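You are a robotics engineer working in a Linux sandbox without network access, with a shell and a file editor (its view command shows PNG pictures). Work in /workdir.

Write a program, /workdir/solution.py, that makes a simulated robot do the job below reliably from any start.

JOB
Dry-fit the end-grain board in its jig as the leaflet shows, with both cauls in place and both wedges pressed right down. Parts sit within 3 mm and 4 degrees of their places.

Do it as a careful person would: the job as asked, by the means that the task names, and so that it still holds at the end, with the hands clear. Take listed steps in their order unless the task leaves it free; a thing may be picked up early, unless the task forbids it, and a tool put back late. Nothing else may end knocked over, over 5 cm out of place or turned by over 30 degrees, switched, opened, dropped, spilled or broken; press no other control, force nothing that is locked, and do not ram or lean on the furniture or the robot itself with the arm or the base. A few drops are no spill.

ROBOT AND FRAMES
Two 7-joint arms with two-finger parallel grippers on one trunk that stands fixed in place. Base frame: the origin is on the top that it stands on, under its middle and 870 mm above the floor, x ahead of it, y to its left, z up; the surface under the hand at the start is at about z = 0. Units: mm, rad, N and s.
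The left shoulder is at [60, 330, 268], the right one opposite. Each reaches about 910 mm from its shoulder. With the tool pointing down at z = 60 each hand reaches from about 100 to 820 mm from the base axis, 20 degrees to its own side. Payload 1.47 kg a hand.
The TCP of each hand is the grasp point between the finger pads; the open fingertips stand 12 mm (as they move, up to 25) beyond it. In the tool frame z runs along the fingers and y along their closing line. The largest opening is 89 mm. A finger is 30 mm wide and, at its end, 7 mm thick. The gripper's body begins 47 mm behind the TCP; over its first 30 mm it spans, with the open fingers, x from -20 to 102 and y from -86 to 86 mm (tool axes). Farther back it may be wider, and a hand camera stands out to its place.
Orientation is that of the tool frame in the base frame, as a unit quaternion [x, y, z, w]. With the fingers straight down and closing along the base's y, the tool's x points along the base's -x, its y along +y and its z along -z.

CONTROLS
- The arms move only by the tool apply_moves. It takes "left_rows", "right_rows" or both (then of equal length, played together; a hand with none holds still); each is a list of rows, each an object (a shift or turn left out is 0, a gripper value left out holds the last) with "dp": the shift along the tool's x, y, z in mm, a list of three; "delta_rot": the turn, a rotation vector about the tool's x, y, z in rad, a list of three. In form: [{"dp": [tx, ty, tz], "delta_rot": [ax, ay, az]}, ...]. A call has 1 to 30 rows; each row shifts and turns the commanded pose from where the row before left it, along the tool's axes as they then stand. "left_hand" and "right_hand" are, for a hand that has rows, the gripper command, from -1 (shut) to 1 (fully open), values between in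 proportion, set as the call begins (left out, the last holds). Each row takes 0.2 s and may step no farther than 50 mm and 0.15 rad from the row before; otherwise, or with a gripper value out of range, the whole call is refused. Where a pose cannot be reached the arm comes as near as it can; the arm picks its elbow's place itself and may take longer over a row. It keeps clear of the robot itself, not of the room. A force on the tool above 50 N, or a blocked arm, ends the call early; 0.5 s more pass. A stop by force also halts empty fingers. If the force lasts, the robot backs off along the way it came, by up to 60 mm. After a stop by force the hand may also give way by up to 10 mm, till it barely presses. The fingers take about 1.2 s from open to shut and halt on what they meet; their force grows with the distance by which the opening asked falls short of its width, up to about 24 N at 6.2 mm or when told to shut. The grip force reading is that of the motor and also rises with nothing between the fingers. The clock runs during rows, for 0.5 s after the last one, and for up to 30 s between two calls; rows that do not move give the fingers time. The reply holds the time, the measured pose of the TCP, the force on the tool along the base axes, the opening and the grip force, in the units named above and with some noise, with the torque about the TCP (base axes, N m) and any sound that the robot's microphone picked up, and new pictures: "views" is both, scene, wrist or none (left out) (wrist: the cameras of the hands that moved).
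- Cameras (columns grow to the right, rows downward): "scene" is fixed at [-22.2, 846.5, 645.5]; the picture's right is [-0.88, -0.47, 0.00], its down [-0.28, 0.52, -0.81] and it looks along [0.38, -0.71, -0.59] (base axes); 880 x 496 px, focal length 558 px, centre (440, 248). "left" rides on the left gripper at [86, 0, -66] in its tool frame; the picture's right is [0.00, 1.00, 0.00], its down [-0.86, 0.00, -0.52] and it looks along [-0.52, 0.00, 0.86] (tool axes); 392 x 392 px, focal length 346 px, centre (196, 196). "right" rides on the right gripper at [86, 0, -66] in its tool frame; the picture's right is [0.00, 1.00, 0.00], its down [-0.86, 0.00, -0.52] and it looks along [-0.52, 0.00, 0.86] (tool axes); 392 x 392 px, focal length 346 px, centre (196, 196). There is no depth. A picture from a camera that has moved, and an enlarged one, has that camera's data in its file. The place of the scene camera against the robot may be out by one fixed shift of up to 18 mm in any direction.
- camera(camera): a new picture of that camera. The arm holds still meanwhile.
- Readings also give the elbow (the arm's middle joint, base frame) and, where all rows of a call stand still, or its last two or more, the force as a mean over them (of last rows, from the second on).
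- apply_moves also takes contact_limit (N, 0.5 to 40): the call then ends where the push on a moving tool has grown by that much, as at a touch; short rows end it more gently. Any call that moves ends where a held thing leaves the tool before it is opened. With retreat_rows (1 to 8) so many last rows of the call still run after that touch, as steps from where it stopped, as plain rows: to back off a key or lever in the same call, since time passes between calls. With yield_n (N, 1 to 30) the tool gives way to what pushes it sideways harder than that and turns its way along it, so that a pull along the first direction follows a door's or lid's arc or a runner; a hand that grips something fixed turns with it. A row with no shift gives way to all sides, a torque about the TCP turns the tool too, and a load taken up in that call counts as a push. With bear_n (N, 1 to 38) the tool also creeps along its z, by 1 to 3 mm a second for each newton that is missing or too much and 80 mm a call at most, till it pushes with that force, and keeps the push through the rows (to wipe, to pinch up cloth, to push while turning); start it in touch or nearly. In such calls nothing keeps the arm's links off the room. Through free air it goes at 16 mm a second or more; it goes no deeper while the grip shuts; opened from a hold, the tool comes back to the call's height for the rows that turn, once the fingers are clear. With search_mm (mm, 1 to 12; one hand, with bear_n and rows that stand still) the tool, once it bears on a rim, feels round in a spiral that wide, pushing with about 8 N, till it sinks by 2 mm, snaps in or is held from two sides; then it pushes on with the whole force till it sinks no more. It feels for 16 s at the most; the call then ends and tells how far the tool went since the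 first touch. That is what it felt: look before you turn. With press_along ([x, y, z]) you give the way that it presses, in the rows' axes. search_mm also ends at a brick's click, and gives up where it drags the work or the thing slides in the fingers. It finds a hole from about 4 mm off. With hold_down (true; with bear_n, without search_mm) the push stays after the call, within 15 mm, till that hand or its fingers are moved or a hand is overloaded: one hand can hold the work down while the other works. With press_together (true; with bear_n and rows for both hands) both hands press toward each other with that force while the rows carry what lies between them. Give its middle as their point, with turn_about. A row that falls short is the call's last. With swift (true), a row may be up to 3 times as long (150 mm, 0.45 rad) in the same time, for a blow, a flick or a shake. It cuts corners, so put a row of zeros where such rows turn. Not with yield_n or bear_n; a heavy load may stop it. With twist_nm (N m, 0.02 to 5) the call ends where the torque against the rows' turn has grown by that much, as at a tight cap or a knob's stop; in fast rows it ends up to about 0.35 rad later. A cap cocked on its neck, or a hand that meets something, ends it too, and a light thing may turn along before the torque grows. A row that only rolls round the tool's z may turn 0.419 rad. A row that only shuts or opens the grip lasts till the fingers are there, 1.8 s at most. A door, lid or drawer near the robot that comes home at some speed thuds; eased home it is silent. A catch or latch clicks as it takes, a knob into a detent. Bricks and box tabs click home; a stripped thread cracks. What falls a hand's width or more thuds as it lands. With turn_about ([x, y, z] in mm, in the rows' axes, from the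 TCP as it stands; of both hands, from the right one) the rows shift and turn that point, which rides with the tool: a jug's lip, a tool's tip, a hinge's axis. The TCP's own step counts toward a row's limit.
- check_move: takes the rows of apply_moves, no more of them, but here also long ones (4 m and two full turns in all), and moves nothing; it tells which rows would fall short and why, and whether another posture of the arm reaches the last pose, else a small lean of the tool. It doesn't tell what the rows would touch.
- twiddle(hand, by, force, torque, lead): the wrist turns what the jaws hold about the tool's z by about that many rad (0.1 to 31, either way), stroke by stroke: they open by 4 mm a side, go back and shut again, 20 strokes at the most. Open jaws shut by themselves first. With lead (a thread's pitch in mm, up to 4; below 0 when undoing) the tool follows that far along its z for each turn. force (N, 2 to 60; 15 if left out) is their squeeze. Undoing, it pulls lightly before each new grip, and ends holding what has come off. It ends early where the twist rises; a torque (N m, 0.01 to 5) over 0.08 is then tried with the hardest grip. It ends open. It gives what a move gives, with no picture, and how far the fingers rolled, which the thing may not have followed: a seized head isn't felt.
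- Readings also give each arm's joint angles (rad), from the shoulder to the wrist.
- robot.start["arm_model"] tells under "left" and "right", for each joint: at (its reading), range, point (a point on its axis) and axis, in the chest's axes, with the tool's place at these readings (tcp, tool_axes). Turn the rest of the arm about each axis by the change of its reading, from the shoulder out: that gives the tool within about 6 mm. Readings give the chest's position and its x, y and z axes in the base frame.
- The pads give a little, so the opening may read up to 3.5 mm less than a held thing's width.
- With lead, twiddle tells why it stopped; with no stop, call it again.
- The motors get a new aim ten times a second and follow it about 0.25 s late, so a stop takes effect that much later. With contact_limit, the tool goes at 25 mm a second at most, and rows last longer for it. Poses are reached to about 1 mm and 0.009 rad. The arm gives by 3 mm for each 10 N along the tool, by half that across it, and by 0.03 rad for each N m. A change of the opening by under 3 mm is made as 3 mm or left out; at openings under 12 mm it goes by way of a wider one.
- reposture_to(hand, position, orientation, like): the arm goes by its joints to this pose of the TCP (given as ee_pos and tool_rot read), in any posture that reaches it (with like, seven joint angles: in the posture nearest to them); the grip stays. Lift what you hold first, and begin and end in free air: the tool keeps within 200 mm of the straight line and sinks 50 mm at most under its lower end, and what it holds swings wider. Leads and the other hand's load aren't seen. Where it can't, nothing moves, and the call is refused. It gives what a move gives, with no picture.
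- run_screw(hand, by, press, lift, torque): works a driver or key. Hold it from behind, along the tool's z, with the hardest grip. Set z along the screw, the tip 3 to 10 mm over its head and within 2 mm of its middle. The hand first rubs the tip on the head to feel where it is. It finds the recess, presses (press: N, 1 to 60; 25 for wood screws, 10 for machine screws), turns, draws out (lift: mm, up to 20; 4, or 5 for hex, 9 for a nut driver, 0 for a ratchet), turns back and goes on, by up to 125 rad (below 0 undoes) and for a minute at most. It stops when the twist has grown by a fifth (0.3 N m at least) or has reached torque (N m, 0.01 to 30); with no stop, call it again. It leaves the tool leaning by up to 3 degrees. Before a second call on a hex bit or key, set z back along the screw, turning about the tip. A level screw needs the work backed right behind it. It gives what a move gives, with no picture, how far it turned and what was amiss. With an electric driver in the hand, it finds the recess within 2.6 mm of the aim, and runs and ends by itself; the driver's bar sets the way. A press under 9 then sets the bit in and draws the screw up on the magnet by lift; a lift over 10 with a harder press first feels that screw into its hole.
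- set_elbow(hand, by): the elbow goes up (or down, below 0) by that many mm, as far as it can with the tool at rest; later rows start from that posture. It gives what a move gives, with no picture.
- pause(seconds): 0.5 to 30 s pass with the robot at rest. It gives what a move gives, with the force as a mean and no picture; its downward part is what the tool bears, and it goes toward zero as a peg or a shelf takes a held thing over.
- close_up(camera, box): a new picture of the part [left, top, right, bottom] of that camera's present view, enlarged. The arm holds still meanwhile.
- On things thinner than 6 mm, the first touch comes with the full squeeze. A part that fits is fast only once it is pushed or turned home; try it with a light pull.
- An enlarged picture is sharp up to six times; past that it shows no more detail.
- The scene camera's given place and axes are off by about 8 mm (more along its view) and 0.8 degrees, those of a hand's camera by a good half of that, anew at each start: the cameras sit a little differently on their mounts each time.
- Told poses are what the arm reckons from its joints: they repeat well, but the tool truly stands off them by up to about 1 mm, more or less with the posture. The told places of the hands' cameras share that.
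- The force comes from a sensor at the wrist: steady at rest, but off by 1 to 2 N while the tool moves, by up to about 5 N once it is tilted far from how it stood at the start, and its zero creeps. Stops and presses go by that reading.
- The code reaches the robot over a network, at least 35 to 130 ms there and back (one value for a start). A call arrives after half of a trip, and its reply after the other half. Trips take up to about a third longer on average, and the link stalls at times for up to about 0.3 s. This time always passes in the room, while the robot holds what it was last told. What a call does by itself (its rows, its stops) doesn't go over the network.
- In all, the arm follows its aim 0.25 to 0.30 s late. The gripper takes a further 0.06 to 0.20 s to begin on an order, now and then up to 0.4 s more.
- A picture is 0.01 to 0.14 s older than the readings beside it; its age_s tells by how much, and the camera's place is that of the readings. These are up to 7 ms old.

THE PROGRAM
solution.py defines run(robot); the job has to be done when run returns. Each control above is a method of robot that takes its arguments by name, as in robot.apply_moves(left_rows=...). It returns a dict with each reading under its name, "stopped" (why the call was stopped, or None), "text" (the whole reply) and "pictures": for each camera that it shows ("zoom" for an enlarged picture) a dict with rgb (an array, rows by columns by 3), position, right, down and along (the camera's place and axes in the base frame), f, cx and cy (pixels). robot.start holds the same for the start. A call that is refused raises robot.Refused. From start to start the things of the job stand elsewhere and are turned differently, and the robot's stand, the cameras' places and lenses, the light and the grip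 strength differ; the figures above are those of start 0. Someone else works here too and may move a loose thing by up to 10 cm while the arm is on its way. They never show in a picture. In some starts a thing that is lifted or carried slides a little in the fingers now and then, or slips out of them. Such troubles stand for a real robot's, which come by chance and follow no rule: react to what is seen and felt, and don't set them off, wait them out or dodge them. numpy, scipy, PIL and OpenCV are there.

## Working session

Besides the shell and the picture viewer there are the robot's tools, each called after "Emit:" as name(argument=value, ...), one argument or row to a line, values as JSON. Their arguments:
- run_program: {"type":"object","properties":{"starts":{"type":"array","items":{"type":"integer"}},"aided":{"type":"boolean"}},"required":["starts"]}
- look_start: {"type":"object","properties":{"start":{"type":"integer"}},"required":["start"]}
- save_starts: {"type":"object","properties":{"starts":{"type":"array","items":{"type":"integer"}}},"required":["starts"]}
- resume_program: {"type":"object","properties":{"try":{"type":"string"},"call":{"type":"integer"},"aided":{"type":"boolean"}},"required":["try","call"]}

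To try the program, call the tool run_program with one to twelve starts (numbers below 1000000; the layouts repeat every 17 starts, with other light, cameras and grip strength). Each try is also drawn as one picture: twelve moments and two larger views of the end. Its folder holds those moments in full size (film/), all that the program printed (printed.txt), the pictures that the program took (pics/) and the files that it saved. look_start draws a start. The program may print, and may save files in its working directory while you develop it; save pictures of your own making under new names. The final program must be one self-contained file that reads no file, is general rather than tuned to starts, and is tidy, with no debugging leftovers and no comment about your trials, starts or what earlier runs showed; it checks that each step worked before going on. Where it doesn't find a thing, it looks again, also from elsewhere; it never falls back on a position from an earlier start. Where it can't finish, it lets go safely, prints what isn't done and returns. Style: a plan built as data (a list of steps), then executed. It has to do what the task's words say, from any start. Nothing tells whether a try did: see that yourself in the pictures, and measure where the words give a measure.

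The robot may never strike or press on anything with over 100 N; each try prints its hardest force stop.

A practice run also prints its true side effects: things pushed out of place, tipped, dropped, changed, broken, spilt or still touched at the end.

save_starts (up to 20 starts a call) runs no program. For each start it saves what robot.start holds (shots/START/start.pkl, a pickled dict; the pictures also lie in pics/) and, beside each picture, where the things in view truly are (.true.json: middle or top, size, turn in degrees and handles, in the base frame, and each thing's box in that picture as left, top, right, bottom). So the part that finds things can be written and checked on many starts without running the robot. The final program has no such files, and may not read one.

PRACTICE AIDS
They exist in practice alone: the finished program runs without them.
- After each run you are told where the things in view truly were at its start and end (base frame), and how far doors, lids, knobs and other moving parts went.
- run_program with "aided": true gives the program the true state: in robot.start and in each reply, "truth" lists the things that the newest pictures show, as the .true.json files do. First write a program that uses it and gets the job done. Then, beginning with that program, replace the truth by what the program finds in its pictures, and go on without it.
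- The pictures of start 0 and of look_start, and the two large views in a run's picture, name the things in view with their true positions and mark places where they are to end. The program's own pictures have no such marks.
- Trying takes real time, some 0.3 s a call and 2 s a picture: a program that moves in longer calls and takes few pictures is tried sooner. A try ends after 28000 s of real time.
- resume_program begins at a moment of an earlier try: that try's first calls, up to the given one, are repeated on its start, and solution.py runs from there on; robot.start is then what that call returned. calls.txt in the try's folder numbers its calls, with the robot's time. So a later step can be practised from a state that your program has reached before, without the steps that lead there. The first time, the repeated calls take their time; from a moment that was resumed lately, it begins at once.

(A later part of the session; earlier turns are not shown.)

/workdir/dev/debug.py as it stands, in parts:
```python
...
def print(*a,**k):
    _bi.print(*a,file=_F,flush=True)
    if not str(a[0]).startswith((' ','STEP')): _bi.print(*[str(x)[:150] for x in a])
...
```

Emit:
run_program(
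  starts=[510,511,512,513,514,515,516,517,518,519,520,521],
  aided=false,
)

```text
start 510: the program ran to its end; ended at 883 s after 494 calls; force stops 0; side effects: none; picture: runs/022_start510/film.png
truly, at the start (base frame, mm): purpleheart end-grain block middle [427.0, 372.0, 23.0], turned 92.0 degrees; walnut end-grain block middle [428.0, 468.0, 23.0], turned 111.0 degrees; purpleheart end-grain block middle [270.0, -117.0, 23.0], turned -49.0 degrees; walnut end-grain block middle [346.0, 430.0, 23.0], turned -97.0 degrees; maple end-grain block middle [279.0, 457.0, 23.0], turned -97.0 degrees; cherry end-grain block middle [266.0, 355.0, 23.0], turned -97.0 degrees; padauk end-grain block middle [212.0, 483.0, 23.0], turned -97.0 degrees; cherry end-grain block middle [210.0, -235.0, 23.0], turned -90.0 degrees; maple end-grain block middle [189.0, 413.0, 23.0], turned -154.0 degrees; walnut end-grain block middle [398.0, 282.0, 23.0], turned -97.0 degrees; purpleheart end-grain block middle [256.0, 270.0, 23.0], turned -97.0 degrees; walnut end-grain block middle [329.0, 291.0, 23.0], turned -97.0 degrees; purpleheart end-grain block middle [247.0, -348.0, 23.0], turned 136.0 degrees; taped caul middle [370.0, -255.0, 22.0], turned -90.0 degrees; clamping wedge middle [296.0, -215.0, 32.0], turned 1.0 degrees; taped caul middle [426.0, -279.0, 22.0], turned -90.0 degrees
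truly, at the end (base frame, mm): purpleheart end-grain block middle [399.0, 140.0, 34.0], turned 0.0 degrees; walnut end-grain block middle [255.0, 68.0, 34.0], turned -90.0 degrees; purpleheart end-grain block middle [399.0, -4.0, 34.0], turned -90.0 degrees; walnut end-grain block middle [399.0, 68.0, 34.0], turned 90.0 degrees; maple end-grain block middle [363.0, 86.0, 34.0], turned 90.0 degrees; cherry end-grain block middle [309.0, 104.0, 34.0], turned 0.0 degrees; padauk end-grain block middle [327.0, 68.0, 34.0], turned 180.0 degrees; cherry end-grain block middle [345.0, 32.0, 34.0], turned 180.0 degrees; maple end-grain block middle [291.0, 50.0, 34.0], turned 90.0 degrees; walnut end-grain block middle [327.0, 140.0, 34.0], turned 0.0 degrees; purpleheart end-grain block middle [255.0, 140.0, 34.0], turned 0.0 degrees; walnut end-grain block middle [327.0, -4.0, 34.0], turned 0.0 degrees; purpleheart end-grain block middle [255.0, -4.0, 34.0], turned 0.0 degrees; taped caul middle [326.0, -30.0, 33.0], turned 180.0 degrees; clamping wedge middle [327.0, -48.0, 43.0], turned -90.0 degrees; taped caul middle [229.0, 68.0, 33.0], turned -90.0 degrees
The board is dry-fitted, with both cauls in place and both wedges down.

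start 511: the program ran to its end; ended at 884 s after 520 calls; force stops 0; side effects: none; picture: runs/022_start511/film.png
truly, at the start (base frame, mm): purpleheart end-grain block middle [180.0, 74.0, 23.0], turned 25.0 degrees; walnut end-grain block middle [440.0, 335.0, 23.0], turned 15.0 degrees; walnut end-grain block middle [350.0, 275.0, 23.0], turned -90.0 degrees; maple end-grain block middle [280.0, 293.0, 23.0], turned -90.0 degrees; cherry end-grain block middle [280.0, 190.0, 23.0], turned -90.0 degrees; padauk end-grain block middle [433.0, 258.0, 23.0], turned -45.0 degrees; cherry end-grain block middle [207.0, -395.0, 23.0], turned -127.0 degrees; maple end-grain block middle [211.0, 150.0, 23.0], turned 121.0 degrees; walnut end-grain block middle [397.0, 189.0, 23.0], turned 1.0 degrees; purpleheart end-grain block middle [280.0, 105.0, 23.0], turned -90.0 degrees; walnut end-grain block middle [193.0, 261.0, 23.0], turned -139.0 degrees; purpleheart end-grain block middle [211.0, -468.0, 23.0], turned -87.0 degrees; taped caul middle [368.0, -394.0, 22.0], turned -87.0 degrees; taped caul middle [423.0, -391.0, 22.0], turned -87.0 degrees; clamping wedge middle [290.0, -448.0, 32.0], turned -177.0 degrees; standing screw middle [695.0, -270.0, 76.0], slid to 0.0 (shut 0.0, open 20.0)
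truly, at the end (base frame, mm): purpleheart end-grain block middle [399.0, -154.0, 34.0], turned 0.0 degrees; walnut end-grain block middle [327.0, -10.0, 34.0], turned 0.0 degrees; walnut end-grain block middle [399.0, -82.0, 34.0], turned -90.0 degrees; maple end-grain block middle [291.0, -100.0, 34.0], turned -90.0 degrees; cherry end-grain block middle [309.0, -46.0, 34.0], turned 0.0 degrees; padauk end-grain block middle [327.0, -82.0, 34.0], turned 180.0 degrees; cherry end-grain block middle [345.0, -118.0, 34.0], turned 0.0 degrees; maple end-grain block middle [363.0, -64.0, 34.0], turned 90.0 degrees; walnut end-grain block middle [327.0, -154.0, 34.0], turned 180.0 degrees; purpleheart end-grain block middle [399.0, -10.0, 34.0], turned -90.0 degrees; walnut end-grain block middle [255.0, -82.0, 34.0], turned 90.0 degrees; purpleheart end-grain block middle [255.0, -10.0, 34.0], turned 90.0 degrees; taped caul middle [327.0, -180.0, 33.0], turned 0.0 degrees; glue bottle middle [520.0, 550.0, 89.0], turned -70.0 degrees; wooden mallet middle [348.0, -610.0, 20.0], turned -88.0 degrees; standing dowel middle [610.0, -480.0, 54.0], slid to 0.0 (shut 0.0, open 21.0)
truly, parts that move: standing screw slides from 0 (shut) to 20 (open) mm: 0 at the start, 0 to 0 on the way, 0 at the end; standing dowel slides from 0 (shut) to 21 (open) mm: 0 at the start, 0 to 0 on the way, 0 at the end
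Looking again: something is in the way of the fingers at the maple
The board is dry-fitted, with both cauls in place and both wedges down.

start 512: the program ran to its end; ended at 949 s after 565 calls; force stops 0; side effects: none; picture: runs/022_start512/film.png
truly, at the start (base frame, mm): purpleheart end-grain block middle [206.0, 199.0, 23.0], turned -155.0 degrees; walnut end-grain block middle [418.0, 314.0, 23.0], turned -94.0 degrees; purpleheart end-grain block middle [247.0, -221.0, 23.0], turned 61.0 degrees; walnut end-grain block middle [348.0, 318.0, 23.0], turned -94.0 degrees; maple end-grain block middle [273.0, 377.0, 23.0], turned 90.0 degrees; cherry end-grain block middle [273.0, 238.0, 23.0], turned -94.0 degrees; padauk end-grain block middle [211.0, 363.0, 23.0], turned -94.0 degrees; cherry end-grain block middle [230.0, -313.0, 23.0], turned -67.0 degrees; maple end-grain block middle [193.0, 283.0, 23.0], turned -95.0 degrees; walnut end-grain block middle [409.0, 174.0, 23.0], turned -94.0 degrees; purpleheart end-grain block middle [278.0, 128.0, 23.0], turned 44.0 degrees; walnut end-grain block middle [339.0, 178.0, 23.0], turned -94.0 degrees; purpleheart end-grain block middle [214.0, -409.0, 23.0], turned 98.0 degrees; taped caul middle [369.0, -319.0, 22.0], turned -94.0 degrees; clamping wedge middle [291.0, -280.0, 32.0], turned 177.0 degrees; taped caul middle [422.0, -347.0, 22.0], turned -93.0 degrees
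truly, at the end (base frame, mm): purpleheart end-grain block middle [399.0, -104.0, 34.0], turned 180.0 degrees; walnut end-grain block middle [327.0, -104.0, 34.0], turned 180.0 degrees; purpleheart end-grain block middle [255.0, 40.0, 34.0], turned 180.0 degrees; walnut end-grain block middle [255.0, -32.0, 34.0], turned 90.0 degrees; maple end-grain block middle [363.0, -14.0, 34.0], turned 90.0 degrees; cherry end-grain block middle [309.0, 4.0, 34.0], turned 0.0 degrees; padauk end-grain block middle [327.0, -32.0, 34.0], turned -180.0 degrees; cherry end-grain block middle [345.0, -68.0, 34.0], turned 0.0 degrees; maple end-grain block middle [291.0, -50.0, 34.0], turned 90.0 degrees; walnut end-grain block middle [327.0, 40.0, 34.0], turned 0.0 degrees; purpleheart end-grain block middle [399.0, 40.0, 34.0], turned 0.0 degrees; walnut end-grain block middle [399.0, -32.0, 34.0], turned -90.0 degrees; purpleheart end-grain block middle [255.0, -104.0, 34.0], turned 90.0 degrees; taped caul middle [229.0, -32.0, 33.0], turned -90.0 degrees; clamping wedge middle [211.0, -33.0, 43.0], turned -180.0 degrees; taped caul middle [328.0, -130.0, 33.0], turned 0.0 degrees
Looking again: stopped in row 13 (left hand): the held thing left the tool; the commanded pose is now the measured one
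Looking again: the fingers missed the padauk
The board is dry-fitted, with both cauls in place and both wedges down.

start 513: the program ran to its end; ended at 850 s after 500 calls; force stops 0; side effects: none; picture: runs/022_start513/film.png
truly, at the start (base frame, mm): purpleheart end-grain block middle [185.0, 105.0, 23.0], turned 48.0 degrees; walnut end-grain block middle [442.0, 341.0, 23.0], turned 29.0 degrees; purpleheart end-grain block middle [224.0, -279.0, 23.0], turned 31.0 degrees; walnut end-grain block middle [422.0, 258.0, 23.0], turned 7.0 degrees; maple end-grain block middle [310.0, 271.0, 23.0], turned 155.0 degrees; cherry end-grain block middle [280.0, 190.0, 23.0], turned -90.0 degrees; padauk end-grain block middle [210.0, 247.0, 23.0], turned 127.0 degrees; cherry end-grain block middle [191.0, -419.0, 23.0], turned 129.0 degrees; maple end-grain block middle [203.0, 168.0, 23.0], turned 8.0 degrees; walnut end-grain block middle [420.0, 135.0, 23.0], turned -90.0 degrees; purpleheart end-grain block middle [280.0, 105.0, 23.0], turned -90.0 degrees; walnut end-grain block middle [350.0, 135.0, 23.0], turned -90.0 degrees; purpleheart end-grain block middle [416.0, -267.0, 23.0], turned 40.0 degrees; taped caul middle [363.0, -395.0, 22.0], turned -88.0 degrees; clamping wedge middle [302.0, -277.0, 32.0], turned -5.0 degrees; taped caul middle [417.0, -392.0, 22.0], turned -88.0 degrees
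truly, at the end (base frame, mm): purpleheart end-grain block middle [399.0, -154.0, 34.0], turned 0.0 degrees; walnut end-grain block middle [255.0, -82.0, 34.0], turned -90.0 degrees; purpleheart end-grain block middle [255.0, -154.0, 34.0], turned 0.0 degrees; walnut end-grain block middle [327.0, -10.0, 34.0], turned 0.0 degrees; maple end-grain block middle [363.0, -64.0, 34.0], turned 90.0 degrees; cherry end-grain block middle [309.0, -46.0, 34.0], turned 0.0 degrees; padauk end-grain block middle [327.0, -82.0, 34.0], turned 90.0 degrees; cherry end-grain block middle [345.0, -118.0, 34.0], turned 180.0 degrees; maple end-grain block middle [291.0, -100.0, 34.0], turned -90.0 degrees; walnut end-grain block middle [327.0, -154.0, 34.0], turned 0.0 degrees; purpleheart end-grain block middle [399.0, -10.0, 34.0], turned -90.0 degrees; walnut end-grain block middle [399.0, -82.0, 34.0], turned -90.0 degrees; purpleheart end-grain block middle [255.0, -10.0, 34.0], turned 180.0 degrees; taped caul middle [326.0, -180.0, 33.0], turned 0.0 degrees; clamping wedge middle [211.0, -83.0, 43.0], turned -180.0 degrees; taped caul middle [229.0, -81.0, 33.0], turned 90.0 degrees
The board is dry-fitted, with both cauls in place and both wedges down.

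start 514: the program ran to its end; ended at 853 s after 510 calls; force stops 0; side effects: none; picture: runs/022_start514/film.png
truly, at the start (base frame, mm): purpleheart end-grain block middle [180.0, 185.0, 23.0], turned -135.0 degrees; walnut end-grain block middle [437.0, 392.0, 23.0], turned 115.0 degrees; purpleheart end-grain block middle [291.0, -226.0, 23.0], turned 36.0 degrees; walnut end-grain block middle [341.0, 366.0, 23.0], turned -93.0 degrees; maple end-grain block middle [272.0, 387.0, 23.0], turned -93.0 degrees; cherry end-grain block middle [267.0, 284.0, 23.0], turned -93.0 degrees; padauk end-grain block middle [195.0, 388.0, 23.0], turned 67.0 degrees; cherry end-grain block middle [177.0, -269.0, 23.0], turned 166.0 degrees; maple end-grain block middle [176.0, 276.0, 23.0], turned 163.0 degrees; walnut end-grain block middle [405.0, 223.0, 23.0], turned -93.0 degrees; purpleheart end-grain block middle [265.0, 212.0, 23.0], turned -118.0 degrees; walnut end-grain block middle [335.0, 226.0, 23.0], turned -93.0 degrees; purpleheart end-grain block middle [232.0, -406.0, 23.0], turned 73.0 degrees; taped caul middle [370.0, -355.0, 22.0], turned -90.0 degrees; clamping wedge middle [254.0, -296.0, 32.0], turned 9.0 degrees; taped caul middle [425.0, -355.0, 22.0], turned -90.0 degrees
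truly, at the end (base frame, mm): purpleheart end-grain block middle [255.0, 40.0, 34.0], turned 180.0 degrees; walnut end-grain block middle [255.0, -32.0, 34.0], turned 90.0 degrees; purpleheart end-grain block middle [399.0, -104.0, 34.0], turned 0.0 degrees; walnut end-grain block middle [327.0, -104.0, 34.0], turned -180.0 degrees; maple end-grain block middle [363.0, -14.0, 34.0], turned -90.0 degrees; cherry end-grain block middle [309.0, 4.0, 34.0], turned 0.0 degrees; padauk end-grain block middle [327.0, -32.0, 34.0], turned -90.0 degrees; cherry end-grain block middle [345.0, -68.0, 34.0], turned 180.0 degrees; maple end-grain block middle [291.0, -50.0, 34.0], turned 90.0 degrees; walnut end-grain block middle [327.0, 40.0, 34.0], turned 0.0 degrees; purpleheart end-grain block middle [399.0, 40.0, 34.0], turned 0.0 degrees; walnut end-grain block middle [399.0, -32.0, 34.0], turned -90.0 degrees; purpleheart end-grain block middle [255.0, -104.0, 34.0], turned 180.0 degrees; taped caul middle [229.0, -32.0, 33.0], turned 90.0 degrees; clamping wedge middle [211.0, -31.0, 43.0], turned 180.0 degrees; taped caul middle [328.0, -130.0, 33.0], turned 0.0 degrees
The board is dry-fitted, with both cauls in place and both wedges down.

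start 515: the program ran to its end; ended at 866 s after 488 calls; force stops 0; side effects: none; picture: runs/022_start515/film.png
truly, at the start (base frame, mm): purpleheart end-grain block middle [181.0, 139.0, 23.0], turned -95.0 degrees; walnut end-grain block middle [406.0, 288.0, 23.0], turned -95.0 degrees; purpleheart end-grain block middle [281.0, -384.0, 23.0], turned -96.0 degrees; walnut end-grain block middle [347.0, 344.0, 23.0], turned -113.0 degrees; maple end-grain block middle [268.0, 319.0, 23.0], turned -95.0 degrees; cherry end-grain block middle [259.0, 217.0, 23.0], turned -95.0 degrees; padauk end-grain block middle [194.0, 314.0, 23.0], turned -159.0 degrees; cherry end-grain block middle [196.0, -373.0, 23.0], turned 142.0 degrees; maple end-grain block middle [190.0, 238.0, 23.0], turned -95.0 degrees; walnut end-grain block middle [393.0, 149.0, 23.0], turned -95.0 degrees; purpleheart end-grain block middle [256.0, 102.0, 23.0], turned -161.0 degrees; walnut end-grain block middle [323.0, 155.0, 23.0], turned -95.0 degrees; purpleheart end-grain block middle [223.0, -458.0, 23.0], turned -78.0 degrees; taped caul middle [370.0, -405.0, 22.0], turned -90.0 degrees; clamping wedge middle [307.0, -277.0, 32.0], turned -53.0 degrees; taped caul middle [425.0, -405.0, 22.0], turned -90.0 degrees
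truly, at the end (base frame, mm): purpleheart end-grain block middle [399.0, -154.0, 34.0], turned -90.0 degrees; walnut end-grain block middle [255.0, -82.0, 34.0], turned -90.0 degrees; purpleheart end-grain block middle [255.0, -10.0, 34.0], turned 90.0 degrees; walnut end-grain block middle [327.0, -154.0, 34.0], turned -180.0 degrees; maple end-grain block middle [363.0, -64.0, 34.0], turned -90.0 degrees; cherry end-grain block middle [309.0, -46.0, 34.0], turned 0.0 degrees; padauk end-grain block middle [327.0, -82.0, 34.0], turned 90.0 degrees; cherry end-grain block middle [345.0, -118.0, 34.0], turned 180.0 degrees; maple end-grain block middle [291.0, -100.0, 34.0], turned -90.0 degrees; walnut end-grain block middle [399.0, -82.0, 34.0], turned -90.0 degrees; purpleheart end-grain block middle [399.0, -10.0, 34.0], turned 180.0 degrees; walnut end-grain block middle [327.0, -10.0, 34.0], turned 0.0 degrees; purpleheart end-grain block middle [255.0, -154.0, 34.0], turned -90.0 degrees; taped caul middle [326.0, -180.0, 33.0], turned 0.0 degrees; clamping wedge middle [211.0, -82.0, 43.0], turned -180.0 degrees; taped caul middle [229.0, -83.0, 33.0], turned 90.0 degrees
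The board is dry-fitted, with both cauls in place and both wedges down.

start 516: the program ran to its end; ended at 876 s after 503 calls; force stops 0; side effects: none; picture: runs/022_start516/film.png
truly, at the start (base frame, mm): purpleheart end-grain block middle [216.0, 169.0, 23.0], turned 3.0 degrees; walnut end-grain block middle [409.0, 333.0, 23.0], turned -87.0 degrees; purpleheart end-grain block middle [241.0, -234.0, 23.0], turned 156.0 degrees; walnut end-grain block middle [339.0, 328.0, 23.0], turned -87.0 degrees; maple end-grain block middle [268.0, 342.0, 23.0], turned -87.0 degrees; cherry end-grain block middle [275.0, 239.0, 23.0], turned -87.0 degrees; cherry end-grain block middle [261.0, -368.0, 23.0], turned 17.0 degrees; maple end-grain block middle [192.0, 248.0, 23.0], turned 0.0 degrees; walnut end-grain block middle [418.0, 193.0, 23.0], turned -87.0 degrees; purpleheart end-grain block middle [282.0, 141.0, 23.0], turned 70.0 degrees; walnut end-grain block middle [348.0, 189.0, 23.0], turned -87.0 degrees; purpleheart end-grain block middle [231.0, -453.0, 23.0], turned 18.0 degrees; taped caul middle [370.0, -355.0, 22.0], turned -90.0 degrees; clamping wedge middle [290.0, -295.0, 32.0], turned 180.0 degrees; taped caul middle [425.0, -355.0, 22.0], turned -90.0 degrees; clamping wedge middle [323.0, -459.0, 32.0], turned -9.0 degrees
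truly, at the end (base frame, mm): purpleheart end-grain block middle [399.0, -104.0, 34.0], turned -90.0 degrees; walnut end-grain block middle [327.0, -104.0, 34.0], turned 0.0 degrees; purpleheart end-grain block middle [255.0, -104.0, 34.0], turned 90.0 degrees; walnut end-grain block middle [255.0, -32.0, 34.0], turned -90.0 degrees; maple end-grain block middle [363.0, -14.0, 34.0], turned -90.0 degrees; cherry end-grain block middle [309.0, 4.0, 34.0], turned 0.0 degrees; padauk end-grain block middle [327.0, -32.0, 34.0], turned 0.0 degrees; cherry end-grain block middle [345.0, -68.0, 34.0], turned 0.0 degrees; maple end-grain block middle [291.0, -50.0, 34.0], turned -90.0 degrees; walnut end-grain block middle [399.0, -32.0, 34.0], turned -90.0 degrees; purpleheart end-grain block middle [399.0, 40.0, 34.0], turned 90.0 degrees; walnut end-grain block middle [327.0, 40.0, 34.0], turned 0.0 degrees; purpleheart end-grain block middle [255.0, 40.0, 34.0], turned 180.0 degrees; taped caul middle [229.0, -33.0, 33.0], turned 90.0 degrees; clamping wedge middle [327.0, -148.0, 43.0], turned -90.0 degrees; taped caul middle [327.0, -130.0, 33.0], turned 0.0 degrees
Looking again: the fingers missed the walnut
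The board is dry-fitted, with both cauls in place and both wedges down.

start 517: the program ran to its end; ended at 1401 s after 678 calls; force stops 0; side effects: none; picture: runs/022_start517/film.png
truly, at the start (base frame, mm): purpleheart end-grain block middle [210.0, 205.0, 23.0], turned -90.0 degrees; walnut end-grain block middle [445.0, 396.0, 23.0], turned -15.0 degrees; purpleheart end-grain block middle [309.0, -171.0, 23.0], turned 109.0 degrees; walnut end-grain block middle [339.0, 410.0, 23.0], turned 83.0 degrees; maple end-grain block middle [280.0, 393.0, 23.0], turned -90.0 degrees; cherry end-grain block middle [282.0, 277.0, 23.0], turned -91.0 degrees; padauk end-grain block middle [194.0, 429.0, 23.0], turned 15.0 degrees; cherry end-grain block middle [230.0, -281.0, 23.0], turned 95.0 degrees; maple end-grain block middle [210.0, 305.0, 23.0], turned -90.0 degrees; walnut end-grain block middle [420.0, 235.0, 23.0], turned -90.0 degrees; purpleheart end-grain block middle [280.0, 205.0, 23.0], turned -90.0 degrees; walnut end-grain block middle [350.0, 235.0, 23.0], turned -90.0 degrees; purpleheart end-grain block middle [227.0, -391.0, 23.0], turned 124.0 degrees; taped caul middle [370.0, -305.0, 22.0], turned -90.0 degrees; clamping wedge middle [290.0, -245.0, 32.0], turned 180.0 degrees; taped caul middle [425.0, -305.0, 22.0], turned -90.0 degrees
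truly, at the end (base frame, mm): purpleheart end-grain block middle [255.0, 90.0, 34.0], turned 0.0 degrees; walnut end-grain block middle [255.0, 18.0, 34.0], turned -90.0 degrees; purpleheart end-grain block middle [399.0, -54.0, 34.0], turned 0.0 degrees; walnut end-grain block middle [327.0, -54.0, 34.0], turned 0.0 degrees; maple end-grain block middle [363.0, 36.0, 34.0], turned -90.0 degrees; cherry end-grain block middle [309.0, 54.0, 34.0], turned 0.0 degrees; padauk end-grain block middle [327.0, 18.0, 34.0], turned -90.0 degrees; cherry end-grain block middle [345.0, -18.0, 34.0], turned 180.0 degrees; maple end-grain block middle [291.0, 0.0, 34.0], turned 90.0 degrees; walnut end-grain block middle [327.0, 90.0, 34.0], turned 0.0 degrees; purpleheart end-grain block middle [399.0, 90.0, 34.0], turned 0.0 degrees; walnut end-grain block middle [399.0, 18.0, 34.0], turned -90.0 degrees; purpleheart end-grain block middle [255.0, -54.0, 34.0], turned 0.0 degrees; taped caul middle [229.0, 19.0, 33.0], turned -90.0 degrees; clamping wedge middle [211.0, 19.0, 43.0], turned 180.0 degrees; taped caul middle [326.0, -80.0, 33.0], turned 180.0 degrees
Looking again: stopped in row 18 (right hand): the held thing left the tool; the commanded pose is now the measured one
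Looking again: stopped in row 24 (left hand): the held thing left the tool; the commanded pose is now the measured one
Looking again: stopped in row 5 (left hand): the held thing left the tool; the commanded pose is now the measured one
Looking again: stopped in row 14 (right hand): the held thing left the tool; the commanded pose is now the measured one
The board is dry-fitted, with both cauls in place and both wedges down.

start 518: the program ran to its end; ended at 1005 s after 557 calls; force stops 0; side effects: none; picture: runs/022_start518/film.png
truly, at the start (base frame, mm): purpleheart end-grain block middle [214.0, 47.0, 23.0], turned -89.0 degrees; walnut end-grain block middle [442.0, 203.0, 23.0], turned -152.0 degrees; purpleheart end-grain block middle [249.0, -422.0, 23.0], turned 52.0 degrees; walnut end-grain block middle [352.0, 219.0, 23.0], turned -89.0 degrees; maple end-grain block middle [281.0, 236.0, 23.0], turned -89.0 degrees; cherry end-grain block middle [283.0, 133.0, 23.0], turned -89.0 degrees; padauk end-grain block middle [228.0, 274.0, 23.0], turned 5.0 degrees; cherry end-grain block middle [381.0, -335.0, 23.0], turned 175.0 degrees; maple end-grain block middle [192.0, 144.0, 23.0], turned 171.0 degrees; walnut end-grain block middle [424.0, 80.0, 23.0], turned -89.0 degrees; purpleheart end-grain block middle [284.0, 48.0, 23.0], turned -89.0 degrees; walnut end-grain block middle [354.0, 79.0, 23.0], turned -89.0 degrees; purpleheart end-grain block middle [229.0, -543.0, 23.0], turned 145.0 degrees; taped caul middle [370.0, -455.0, 22.0], turned -90.0 degrees; clamping wedge middle [303.0, -318.0, 32.0], turned -154.0 degrees; taped caul middle [425.0, -455.0, 22.0], turned -90.0 degrees
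truly, at the end (base frame, mm): purpleheart end-grain block middle [399.0, -204.0, 34.0], turned -90.0 degrees; walnut end-grain block middle [255.0, -132.0, 34.0], turned 90.0 degrees; purpleheart end-grain block middle [255.0, -204.0, 34.0], turned 0.0 degrees; walnut end-grain block middle [327.0, -60.0, 34.0], turned 0.0 degrees; maple end-grain block middle [363.0, -114.0, 34.0], turned -90.0 degrees; cherry end-grain block middle [309.0, -96.0, 34.0], turned 0.0 degrees; padauk end-grain block middle [327.0, -132.0, 34.0], turned -90.0 degrees; cherry end-grain block middle [345.0, -168.0, 34.0], turned 180.0 degrees; maple end-grain block middle [291.0, -150.0, 34.0], turned 90.0 degrees; walnut end-grain block middle [327.0, -204.0, 34.0], turned 0.0 degrees; purpleheart end-grain block middle [399.0, -60.0, 34.0], turned -90.0 degrees; walnut end-grain block middle [399.0, -132.0, 34.0], turned -90.0 degrees; purpleheart end-grain block middle [255.0, -60.0, 34.0], turned -90.0 degrees; taped caul middle [326.0, -230.0, 33.0], turned 0.0 degrees; clamping wedge middle [211.0, -131.0, 43.0], turned -180.0 degrees; taped caul middle [229.0, -134.0, 33.0], turned 90.0 degrees
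The board is dry-fitted, with both cauls in place and both wedges down.

start 519: the program ran to its end; ended at 1060 s after 573 calls; force stops 0; side effects: none; picture: runs/022_start519/film.png
truly, at the start (base frame, mm): purpleheart end-grain block middle [180.0, 280.0, 23.0], turned -82.0 degrees; walnut end-grain block middle [450.0, 442.0, 23.0], turned -57.0 degrees; purpleheart end-grain block middle [266.0, -268.0, 23.0], turned 52.0 degrees; walnut end-grain block middle [350.0, 425.0, 23.0], turned -90.0 degrees; maple end-grain block middle [258.0, 480.0, 23.0], turned -5.0 degrees; cherry end-grain block middle [280.0, 340.0, 23.0], turned -90.0 degrees; cherry end-grain block middle [184.0, -228.0, 23.0], turned 36.0 degrees; maple end-grain block middle [210.0, 355.0, 23.0], turned -90.0 degrees; walnut end-grain block middle [420.0, 285.0, 23.0], turned -90.0 degrees; purpleheart end-grain block middle [286.0, 270.0, 23.0], turned -2.0 degrees; walnut end-grain block middle [350.0, 285.0, 23.0], turned -90.0 degrees; purpleheart end-grain block middle [242.0, -329.0, 23.0], turned -104.0 degrees; taped caul middle [370.0, -255.0, 22.0], turned -90.0 degrees; clamping wedge middle [267.0, -177.0, 32.0], turned -45.0 degrees; taped caul middle [425.0, -255.0, 22.0], turned -90.0 degrees; clamping wedge middle [317.0, -335.0, 32.0], turned 172.0 degrees
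truly, at the end (base frame, mm): purpleheart end-grain block middle [255.0, -4.0, 34.0], turned 180.0 degrees; walnut end-grain block middle [256.0, 68.0, 34.0], turned -90.0 degrees; purpleheart end-grain block middle [399.0, -4.0, 34.0], turned 0.0 degrees; walnut end-grain block middle [399.0, 68.0, 34.0], turned 90.0 degrees; maple end-grain block middle [363.0, 86.0, 34.0], turned -90.0 degrees; cherry end-grain block middle [309.0, 104.0, 34.0], turned 0.0 degrees; padauk end-grain block middle [327.0, 68.0, 34.0], turned 0.0 degrees; cherry end-grain block middle [345.0, 32.0, 34.0], turned 0.0 degrees; maple end-grain block middle [291.0, 50.0, 34.0], turned 90.0 degrees; walnut end-grain block middle [327.0, 140.0, 34.0], turned 0.0 degrees; purpleheart end-grain block middle [399.0, 140.0, 34.0], turned 90.0 degrees; walnut end-grain block middle [327.0, -4.0, 34.0], turned 0.0 degrees; purpleheart end-grain block middle [255.0, 140.0, 34.0], turned 0.0 degrees; taped caul middle [326.0, -30.0, 33.0], turned 180.0 degrees; clamping wedge middle [328.0, -48.0, 43.0], turned -90.0 degrees; taped caul middle [229.0, 69.0, 33.0], turned -90.0 degrees
The board is dry-fitted, with both cauls in place and both wedges down.

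start 520: the program ran to its end; ended at 1030 s after 580 calls; force stops 0; side effects: none; picture: runs/022_start520/film.png
truly, at the start (base frame, mm): purpleheart end-grain block middle [182.0, 218.0, 23.0], turned -14.0 degrees; walnut end-grain block middle [420.0, 325.0, 23.0], turned -90.0 degrees; purpleheart end-grain block middle [271.0, -234.0, 23.0], turned 158.0 degrees; walnut end-grain block middle [336.0, 377.0, 23.0], turned 87.0 degrees; maple end-grain block middle [280.0, 343.0, 23.0], turned -90.0 degrees; cherry end-grain block middle [278.0, 227.0, 23.0], turned 22.0 degrees; padauk end-grain block middle [183.0, 355.0, 23.0], turned 62.0 degrees; cherry end-grain block middle [189.0, -334.0, 23.0], turned 165.0 degrees; maple end-grain block middle [198.0, 293.0, 23.0], turned 175.0 degrees; walnut end-grain block middle [420.0, 185.0, 23.0], turned -90.0 degrees; purpleheart end-grain block middle [280.0, 118.0, 23.0], turned 32.0 degrees; walnut end-grain block middle [350.0, 185.0, 23.0], turned -90.0 degrees; purpleheart end-grain block middle [200.0, -443.0, 23.0], turned -123.0 degrees; taped caul middle [370.0, -355.0, 22.0], turned -90.0 degrees; clamping wedge middle [296.0, -326.0, 32.0], turned 114.0 degrees; taped caul middle [425.0, -355.0, 22.0], turned -90.0 degrees
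truly, at the end (base frame, mm): purpleheart end-grain block middle [255.0, 40.0, 34.0], turned -90.0 degrees; walnut end-grain block middle [255.0, -32.0, 34.0], turned -90.0 degrees; purpleheart end-grain block middle [399.0, -104.0, 34.0], turned 90.0 degrees; walnut end-grain block middle [327.0, -104.0, 34.0], turned 0.0 degrees; maple end-grain block middle [363.0, -14.0, 34.0], turned -90.0 degrees; cherry end-grain block middle [309.0, 4.0, 34.0], turned 0.0 degrees; padauk end-grain block middle [327.0, -32.0, 34.0], turned 180.0 degrees; cherry end-grain block middle [345.0, -68.0, 34.0], turned 180.0 degrees; maple end-grain block middle [291.0, -50.0, 34.0], turned 90.0 degrees; walnut end-grain block middle [327.0, 40.0, 34.0], turned 0.0 degrees; purpleheart end-grain block middle [399.0, 40.0, 34.0], turned 90.0 degrees; walnut end-grain block middle [399.0, -32.0, 34.0], turned -90.0 degrees; purpleheart end-grain block middle [255.0, -104.0, 34.0], turned 0.0 degrees; taped caul middle [229.0, -33.0, 33.0], turned 90.0 degrees; clamping wedge middle [327.0, -148.0, 43.0], turned -90.0 degrees; taped caul middle [326.0, -130.0, 33.0], turned 0.0 degrees
Looking again: the left arm fell short
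Looking again: the left arm fell short
Looking again: the left arm fell short
The board is dry-fitted, with both cauls in place and both wedges down.

start 521: the program ran to its end; ended at 1046 s after 571 calls; force stops 0; side effects: none; picture: runs/022_start521/film.png
truly, at the start (base frame, mm): purpleheart end-grain block middle [177.0, 214.0, 23.0], turned 84.0 degrees; walnut end-grain block middle [402.0, 407.0, 23.0], turned -87.0 degrees; purpleheart end-grain block middle [182.0, -190.0, 23.0], turned 138.0 degrees; walnut end-grain block middle [332.0, 403.0, 23.0], turned -87.0 degrees; maple end-grain block middle [261.0, 417.0, 23.0], turned -87.0 degrees; cherry end-grain block middle [267.0, 314.0, 23.0], turned -87.0 degrees; padauk end-grain block middle [195.0, 396.0, 23.0], turned 5.0 degrees; cherry end-grain block middle [210.0, -285.0, 23.0], turned -90.0 degrees; maple end-grain block middle [196.0, 326.0, 23.0], turned -87.0 degrees; walnut end-grain block middle [429.0, 279.0, 23.0], turned -83.0 degrees; purpleheart end-grain block middle [272.0, 243.0, 23.0], turned -174.0 degrees; walnut end-grain block middle [340.0, 263.0, 23.0], turned -87.0 degrees; purpleheart end-grain block middle [207.0, -397.0, 23.0], turned -60.0 degrees; taped caul middle [370.0, -305.0, 22.0], turned -90.0 degrees; clamping wedge middle [297.0, -180.0, 32.0], turned 55.0 degrees; taped caul middle [448.0, -325.0, 22.0], turned 85.0 degrees
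truly, at the end (base frame, mm): purpleheart end-grain block middle [399.0, -54.0, 34.0], turned 0.0 degrees; walnut end-grain block middle [327.0, 90.0, 34.0], turned 180.0 degrees; purpleheart end-grain block middle [255.0, 90.0, 34.0], turned 180.0 degrees; walnut end-grain block middle [327.0, -54.0, 34.0], turned 180.0 degrees; maple end-grain block middle [363.0, 36.0, 34.0], turned 90.0 degrees; cherry end-grain block middle [309.0, 54.0, 34.0], turned 0.0 degrees; padauk end-grain block middle [327.0, 18.0, 34.0], turned 90.0 degrees; cherry end-grain block middle [345.0, -18.0, 34.0], turned 180.0 degrees; maple end-grain block middle [291.0, 0.0, 34.0], turned 90.0 degrees; walnut end-grain block middle [255.0, 18.0, 34.0], turned -90.0 degrees; purpleheart end-grain block middle [399.0, 90.0, 34.0], turned -90.0 degrees; walnut end-grain block middle [399.0, 18.0, 34.0], turned -90.0 degrees; purpleheart end-grain block middle [255.0, -54.0, 34.0], turned 180.0 degrees; taped caul middle [229.0, 18.0, 33.0], turned -90.0 degrees; clamping wedge middle [327.0, -98.0, 43.0], turned -90.0 degrees; taped caul middle [327.0, -80.0, 33.0], turned 0.0 degrees
Looking again: stopped in row 6 (left hand): the held thing left the tool; the commanded pose is now the measured one
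Looking again: stopped in row 14 (left hand): the held thing left the tool; the commanded pose is now the measured one
The board is dry-fitted, with both cauls in place and both wedges down.
```

```bash
cd /workdir; ls runs/022_start511 runs/022_start511/film; ls runs/022_start511/pics | tail -8; python3 -c "
from PIL import Image
print(Image.open('runs/022_start511/film.png').size)"; cat dev/mont.py
```

```text
runs/022_start511:
calls.txt
film
film.png
pics
printed.txt
solution.py

runs/022_start511/film:
00_0s.png
01_38s.png
02_81s.png
03_114s.png
04_159s.png
05_222s.png
06_275s.png
07_380s.png
08_524s.png
09_649s.png
10_763s.png
11_884s.png
558_right.json
558_right.png
568_right.json
568_right.png
571_right.json
571_right.png
574_right.json
574_right.png
(1280, 1000)
import sys,cv2,numpy as np
# mont.py out cols scale rot files...
out,cols,scale,rot=sys.argv[1],int(sys.argv[2]),float(sys.argv[3]),int(sys.argv[4])
ims=[cv2.imread(f) for f in sys.argv[5:]]
ims=[cv2.resize(i,None,fx=scale,fy=scale,interpolation=cv2.INTER_CUBIC if scale>1 else cv2.INTER_AREA) for i in ims]
if rot: ims=[i[::-1,::-1].copy() for i in ims]
h=max(i.shape[0] for i in ims); w=max(i.shape[1] for i in ims)
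rows=(len(ims)+cols-1)//cols
M=np.zeros((rows*h,cols*w,3),np.uint8)
for k,i in enumerate(ims):
    M[k//cols*h:k//cols*h+i.shape[0],k%cols*w:k%cols*w+i.shape[1]]=i
cv2.imwrite(out,M)
```

View /workdir/runs/022_start511/film.png

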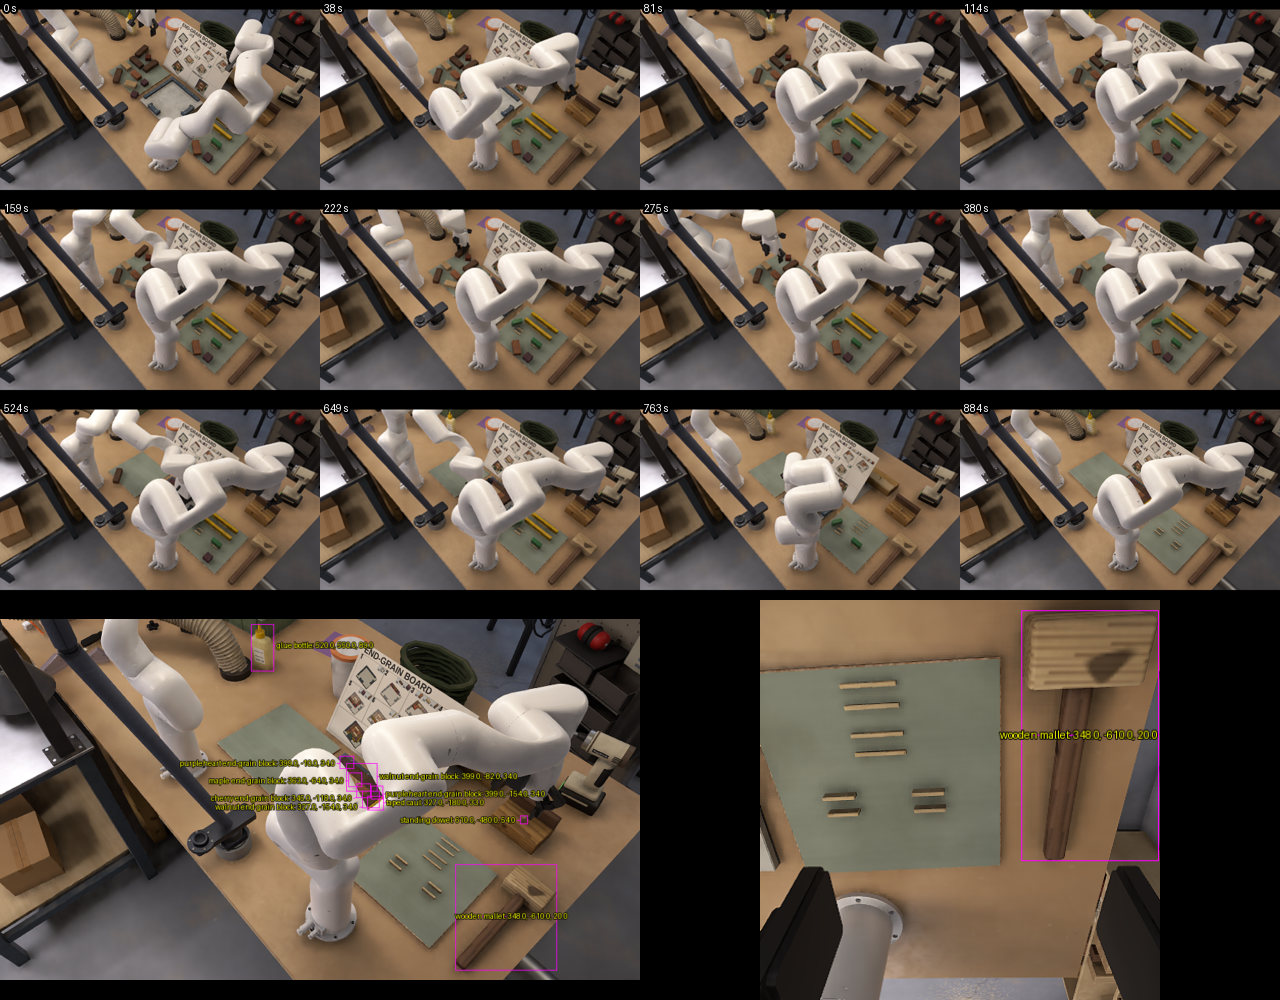

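```bash
cd /workdir && files=""; for s in $(seq 510 521); do f=$(ls runs/022_start$s/pics/*.png | sort | tail -2 | head -1); files="$files $f"; done; echo $files; python3 dev/mont.py /tmp/end022.png 4 1.0 0 $files
```

```text
runs/022_start510/pics/543_right.png runs/022_start511/pics/571_right.png runs/022_start512/pics/616_right.png runs/022_start513/pics/550_right.png runs/022_start514/pics/559_right.png runs/022_start515/pics/539_right.png runs/022_start516/pics/553_right.png runs/022_start517/pics/736_right.png runs/022_start518/pics/608_right.png runs/022_start519/pics/624_right.png runs/022_start520/pics/632_right.png runs/022_start521/pics/623_right.png
```

View /tmp/end022.png

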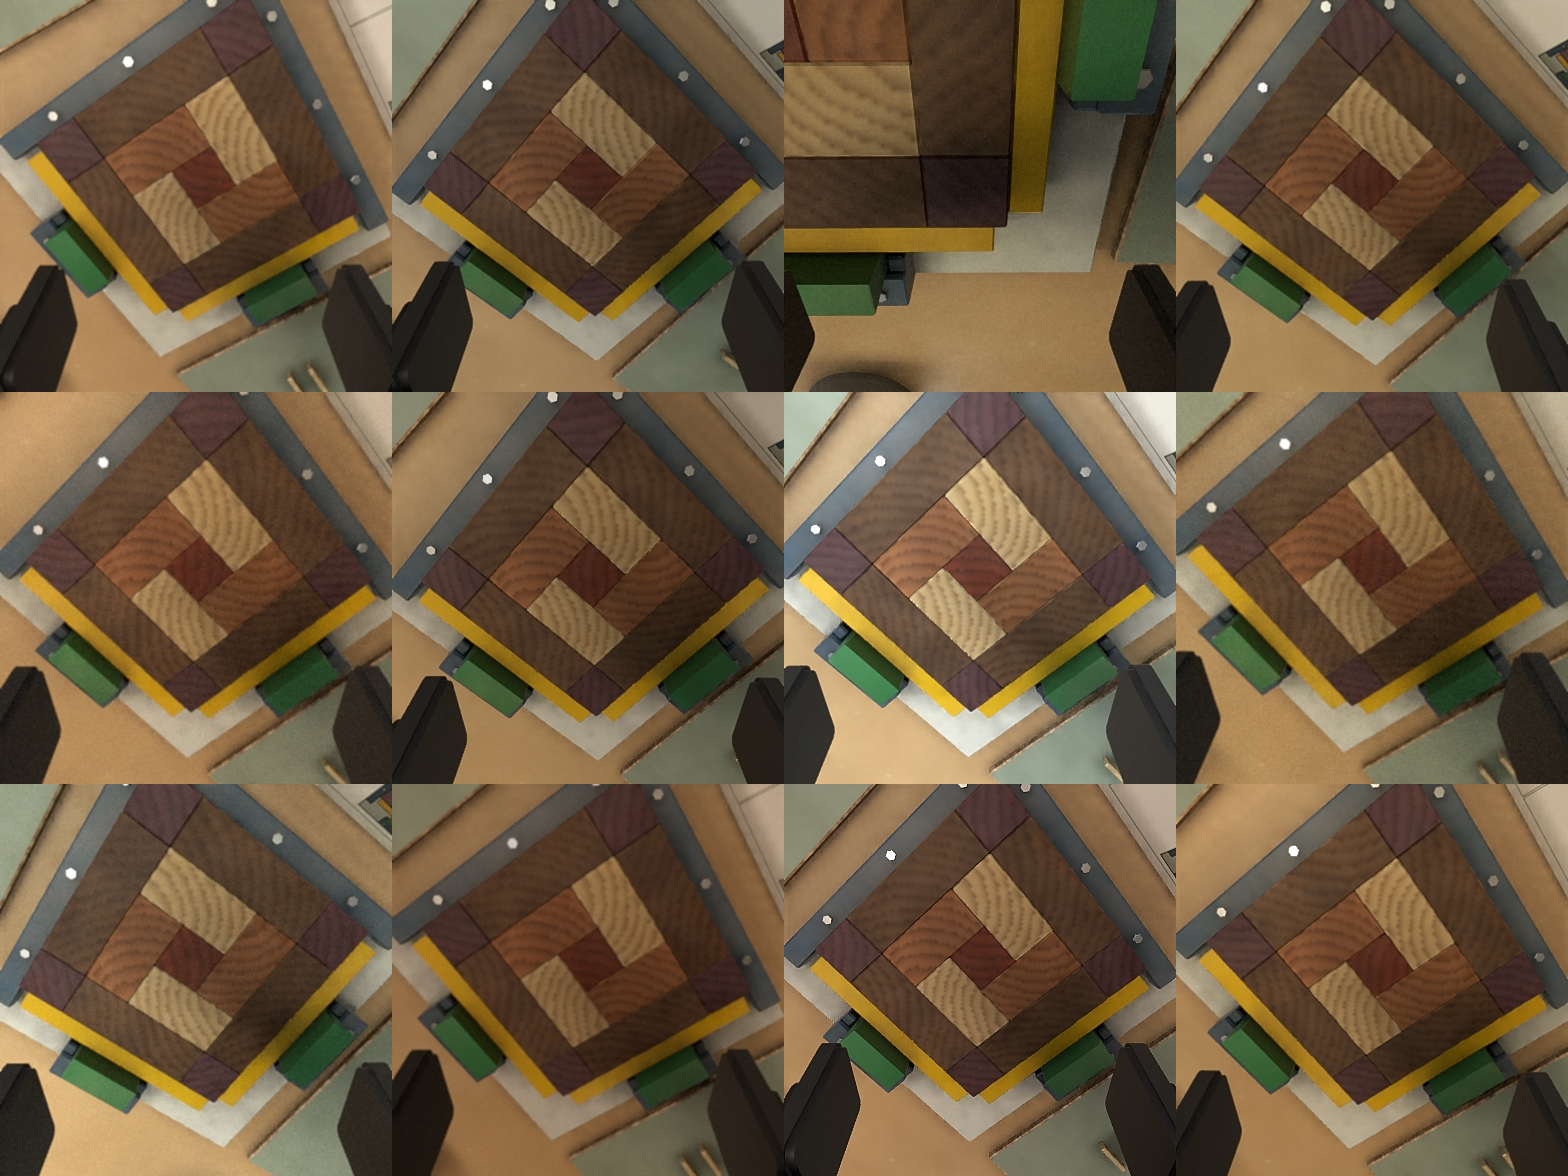

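```bash
cd /workdir; tail -42 runs/022_start511/calls.txt | cut -c1-230; cat runs/022_start511/pics/571_right.json; cat dev/replay.py
```

```text
479 811.3 s apply_moves
480 815.4 s apply_moves
481 819.0 s apply_moves
482 820.0 s apply_moves
483 822.6 s apply_moves
484 822.7 s check_move
485 824.5 s apply_moves
486 827.1 s apply_moves
487 827.2 s camera
488 828.5 s apply_moves
489 830.3 s apply_moves
490 832.5 s apply_moves
491 834.4 s apply_moves
492 838.4 s apply_moves
493 841.0 s apply_moves
494 841.1 s camera
495 842.3 s apply_moves
496 845.3 s apply_moves
497 851.1 s apply_moves
498 852.5 s apply_moves
499 854.3 s apply_moves
500 854.4 s check_move
501 855.8 s apply_moves
502 856.8 s apply_moves
503 856.8 s camera
504 860.1 s apply_moves
505 861.3 s apply_moves
506 864.9 s apply_moves
507 868.5 s apply_moves
508 869.5 s apply_moves
509 872.1 s apply_moves
510 872.2 s check_move
511 874.0 s apply_moves
512 875.6 s apply_moves
513 875.6 s camera
514 875.7 s check_move
515 878.1 s apply_moves
516 878.2 s camera
517 878.3 s check_move
518 880.7 s apply_moves
519 880.8 s camera
520 884.0 s apply_moves
{"position": [382.7, -31.8, 292.0], "right": [0.6802, -0.733, 0.0054], "down": [-0.6907, -0.6383, 0.3398], "along": [-0.2457, -0.2348, -0.9405], "f": 345.5, "cx": 196.0, "cy": 196.0, "age_s": 0.038}import sys,pickle,glob,re,time; sys.path.insert(0,'dev')
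import sol
from sol import *
from PIL import Image
cv2.setNumThreads(1)
np.set_printoptions(suppress=True,linewidth=200,precision=2)
def tparts(T):
    out=[]
    for t in T or []:
        k=[k for k in SOLIDS if k in t['name']]
        if k: p=Part(k[0],shift(*t['centre'])@turn(z=math.radians(t['yaw']-(90 if k[0]=='wedge' else 0)))); p.tilt=t['tilt']; out.append(p)
    return out
class Run:
    def __init__(s,d):
        s.d=d; log,s.states=pickle.load(open(d+'/log.pkl','rb')); s.pics={x[0]:x for x in log}
        st=s.states[min(s.states)]; s.lens={}; s.jig={}
        for n,j,L in st['arms']: s.lens[n]=Lens(None); s.lens[n].__dict__.update(L); s.jig[n]=j
        import os
        s.files=dict(zip(sorted(s.pics),sorted([f for f in glob.glob(d+'/pics/*.png') if '/000_' not in f],key=lambda f:int(os.path.basename(f).split('_')[0]))))
        s.txt=open(d+('/trace.txt' if os.path.exists(d+'/trace.txt') else '/printed.txt')).read()
        s.w={int(a):float(b) for a,b in re.findall(r'   \.(\d+) .*? w(-?[\d.]+) g',s.txt)}
    def view(s,n):
        _,cam,meta,T=s.pics[n]; w=s.w[max(k for k in s.w if k<n)]
        v=View(dict(meta,rgb=np.array(Image.open(s.files[n]).convert('RGB'))),s.lens[cam],w); v.truth=tparts(T); v.cam=cam
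        return v
    def calls(s,who): return [(int(n),[k for k in SOLIDS if k.startswith(kk)][0]) for n,kk in re.findall(r'@(\d+) '+who+r': (\w+)',s.txt)]
```

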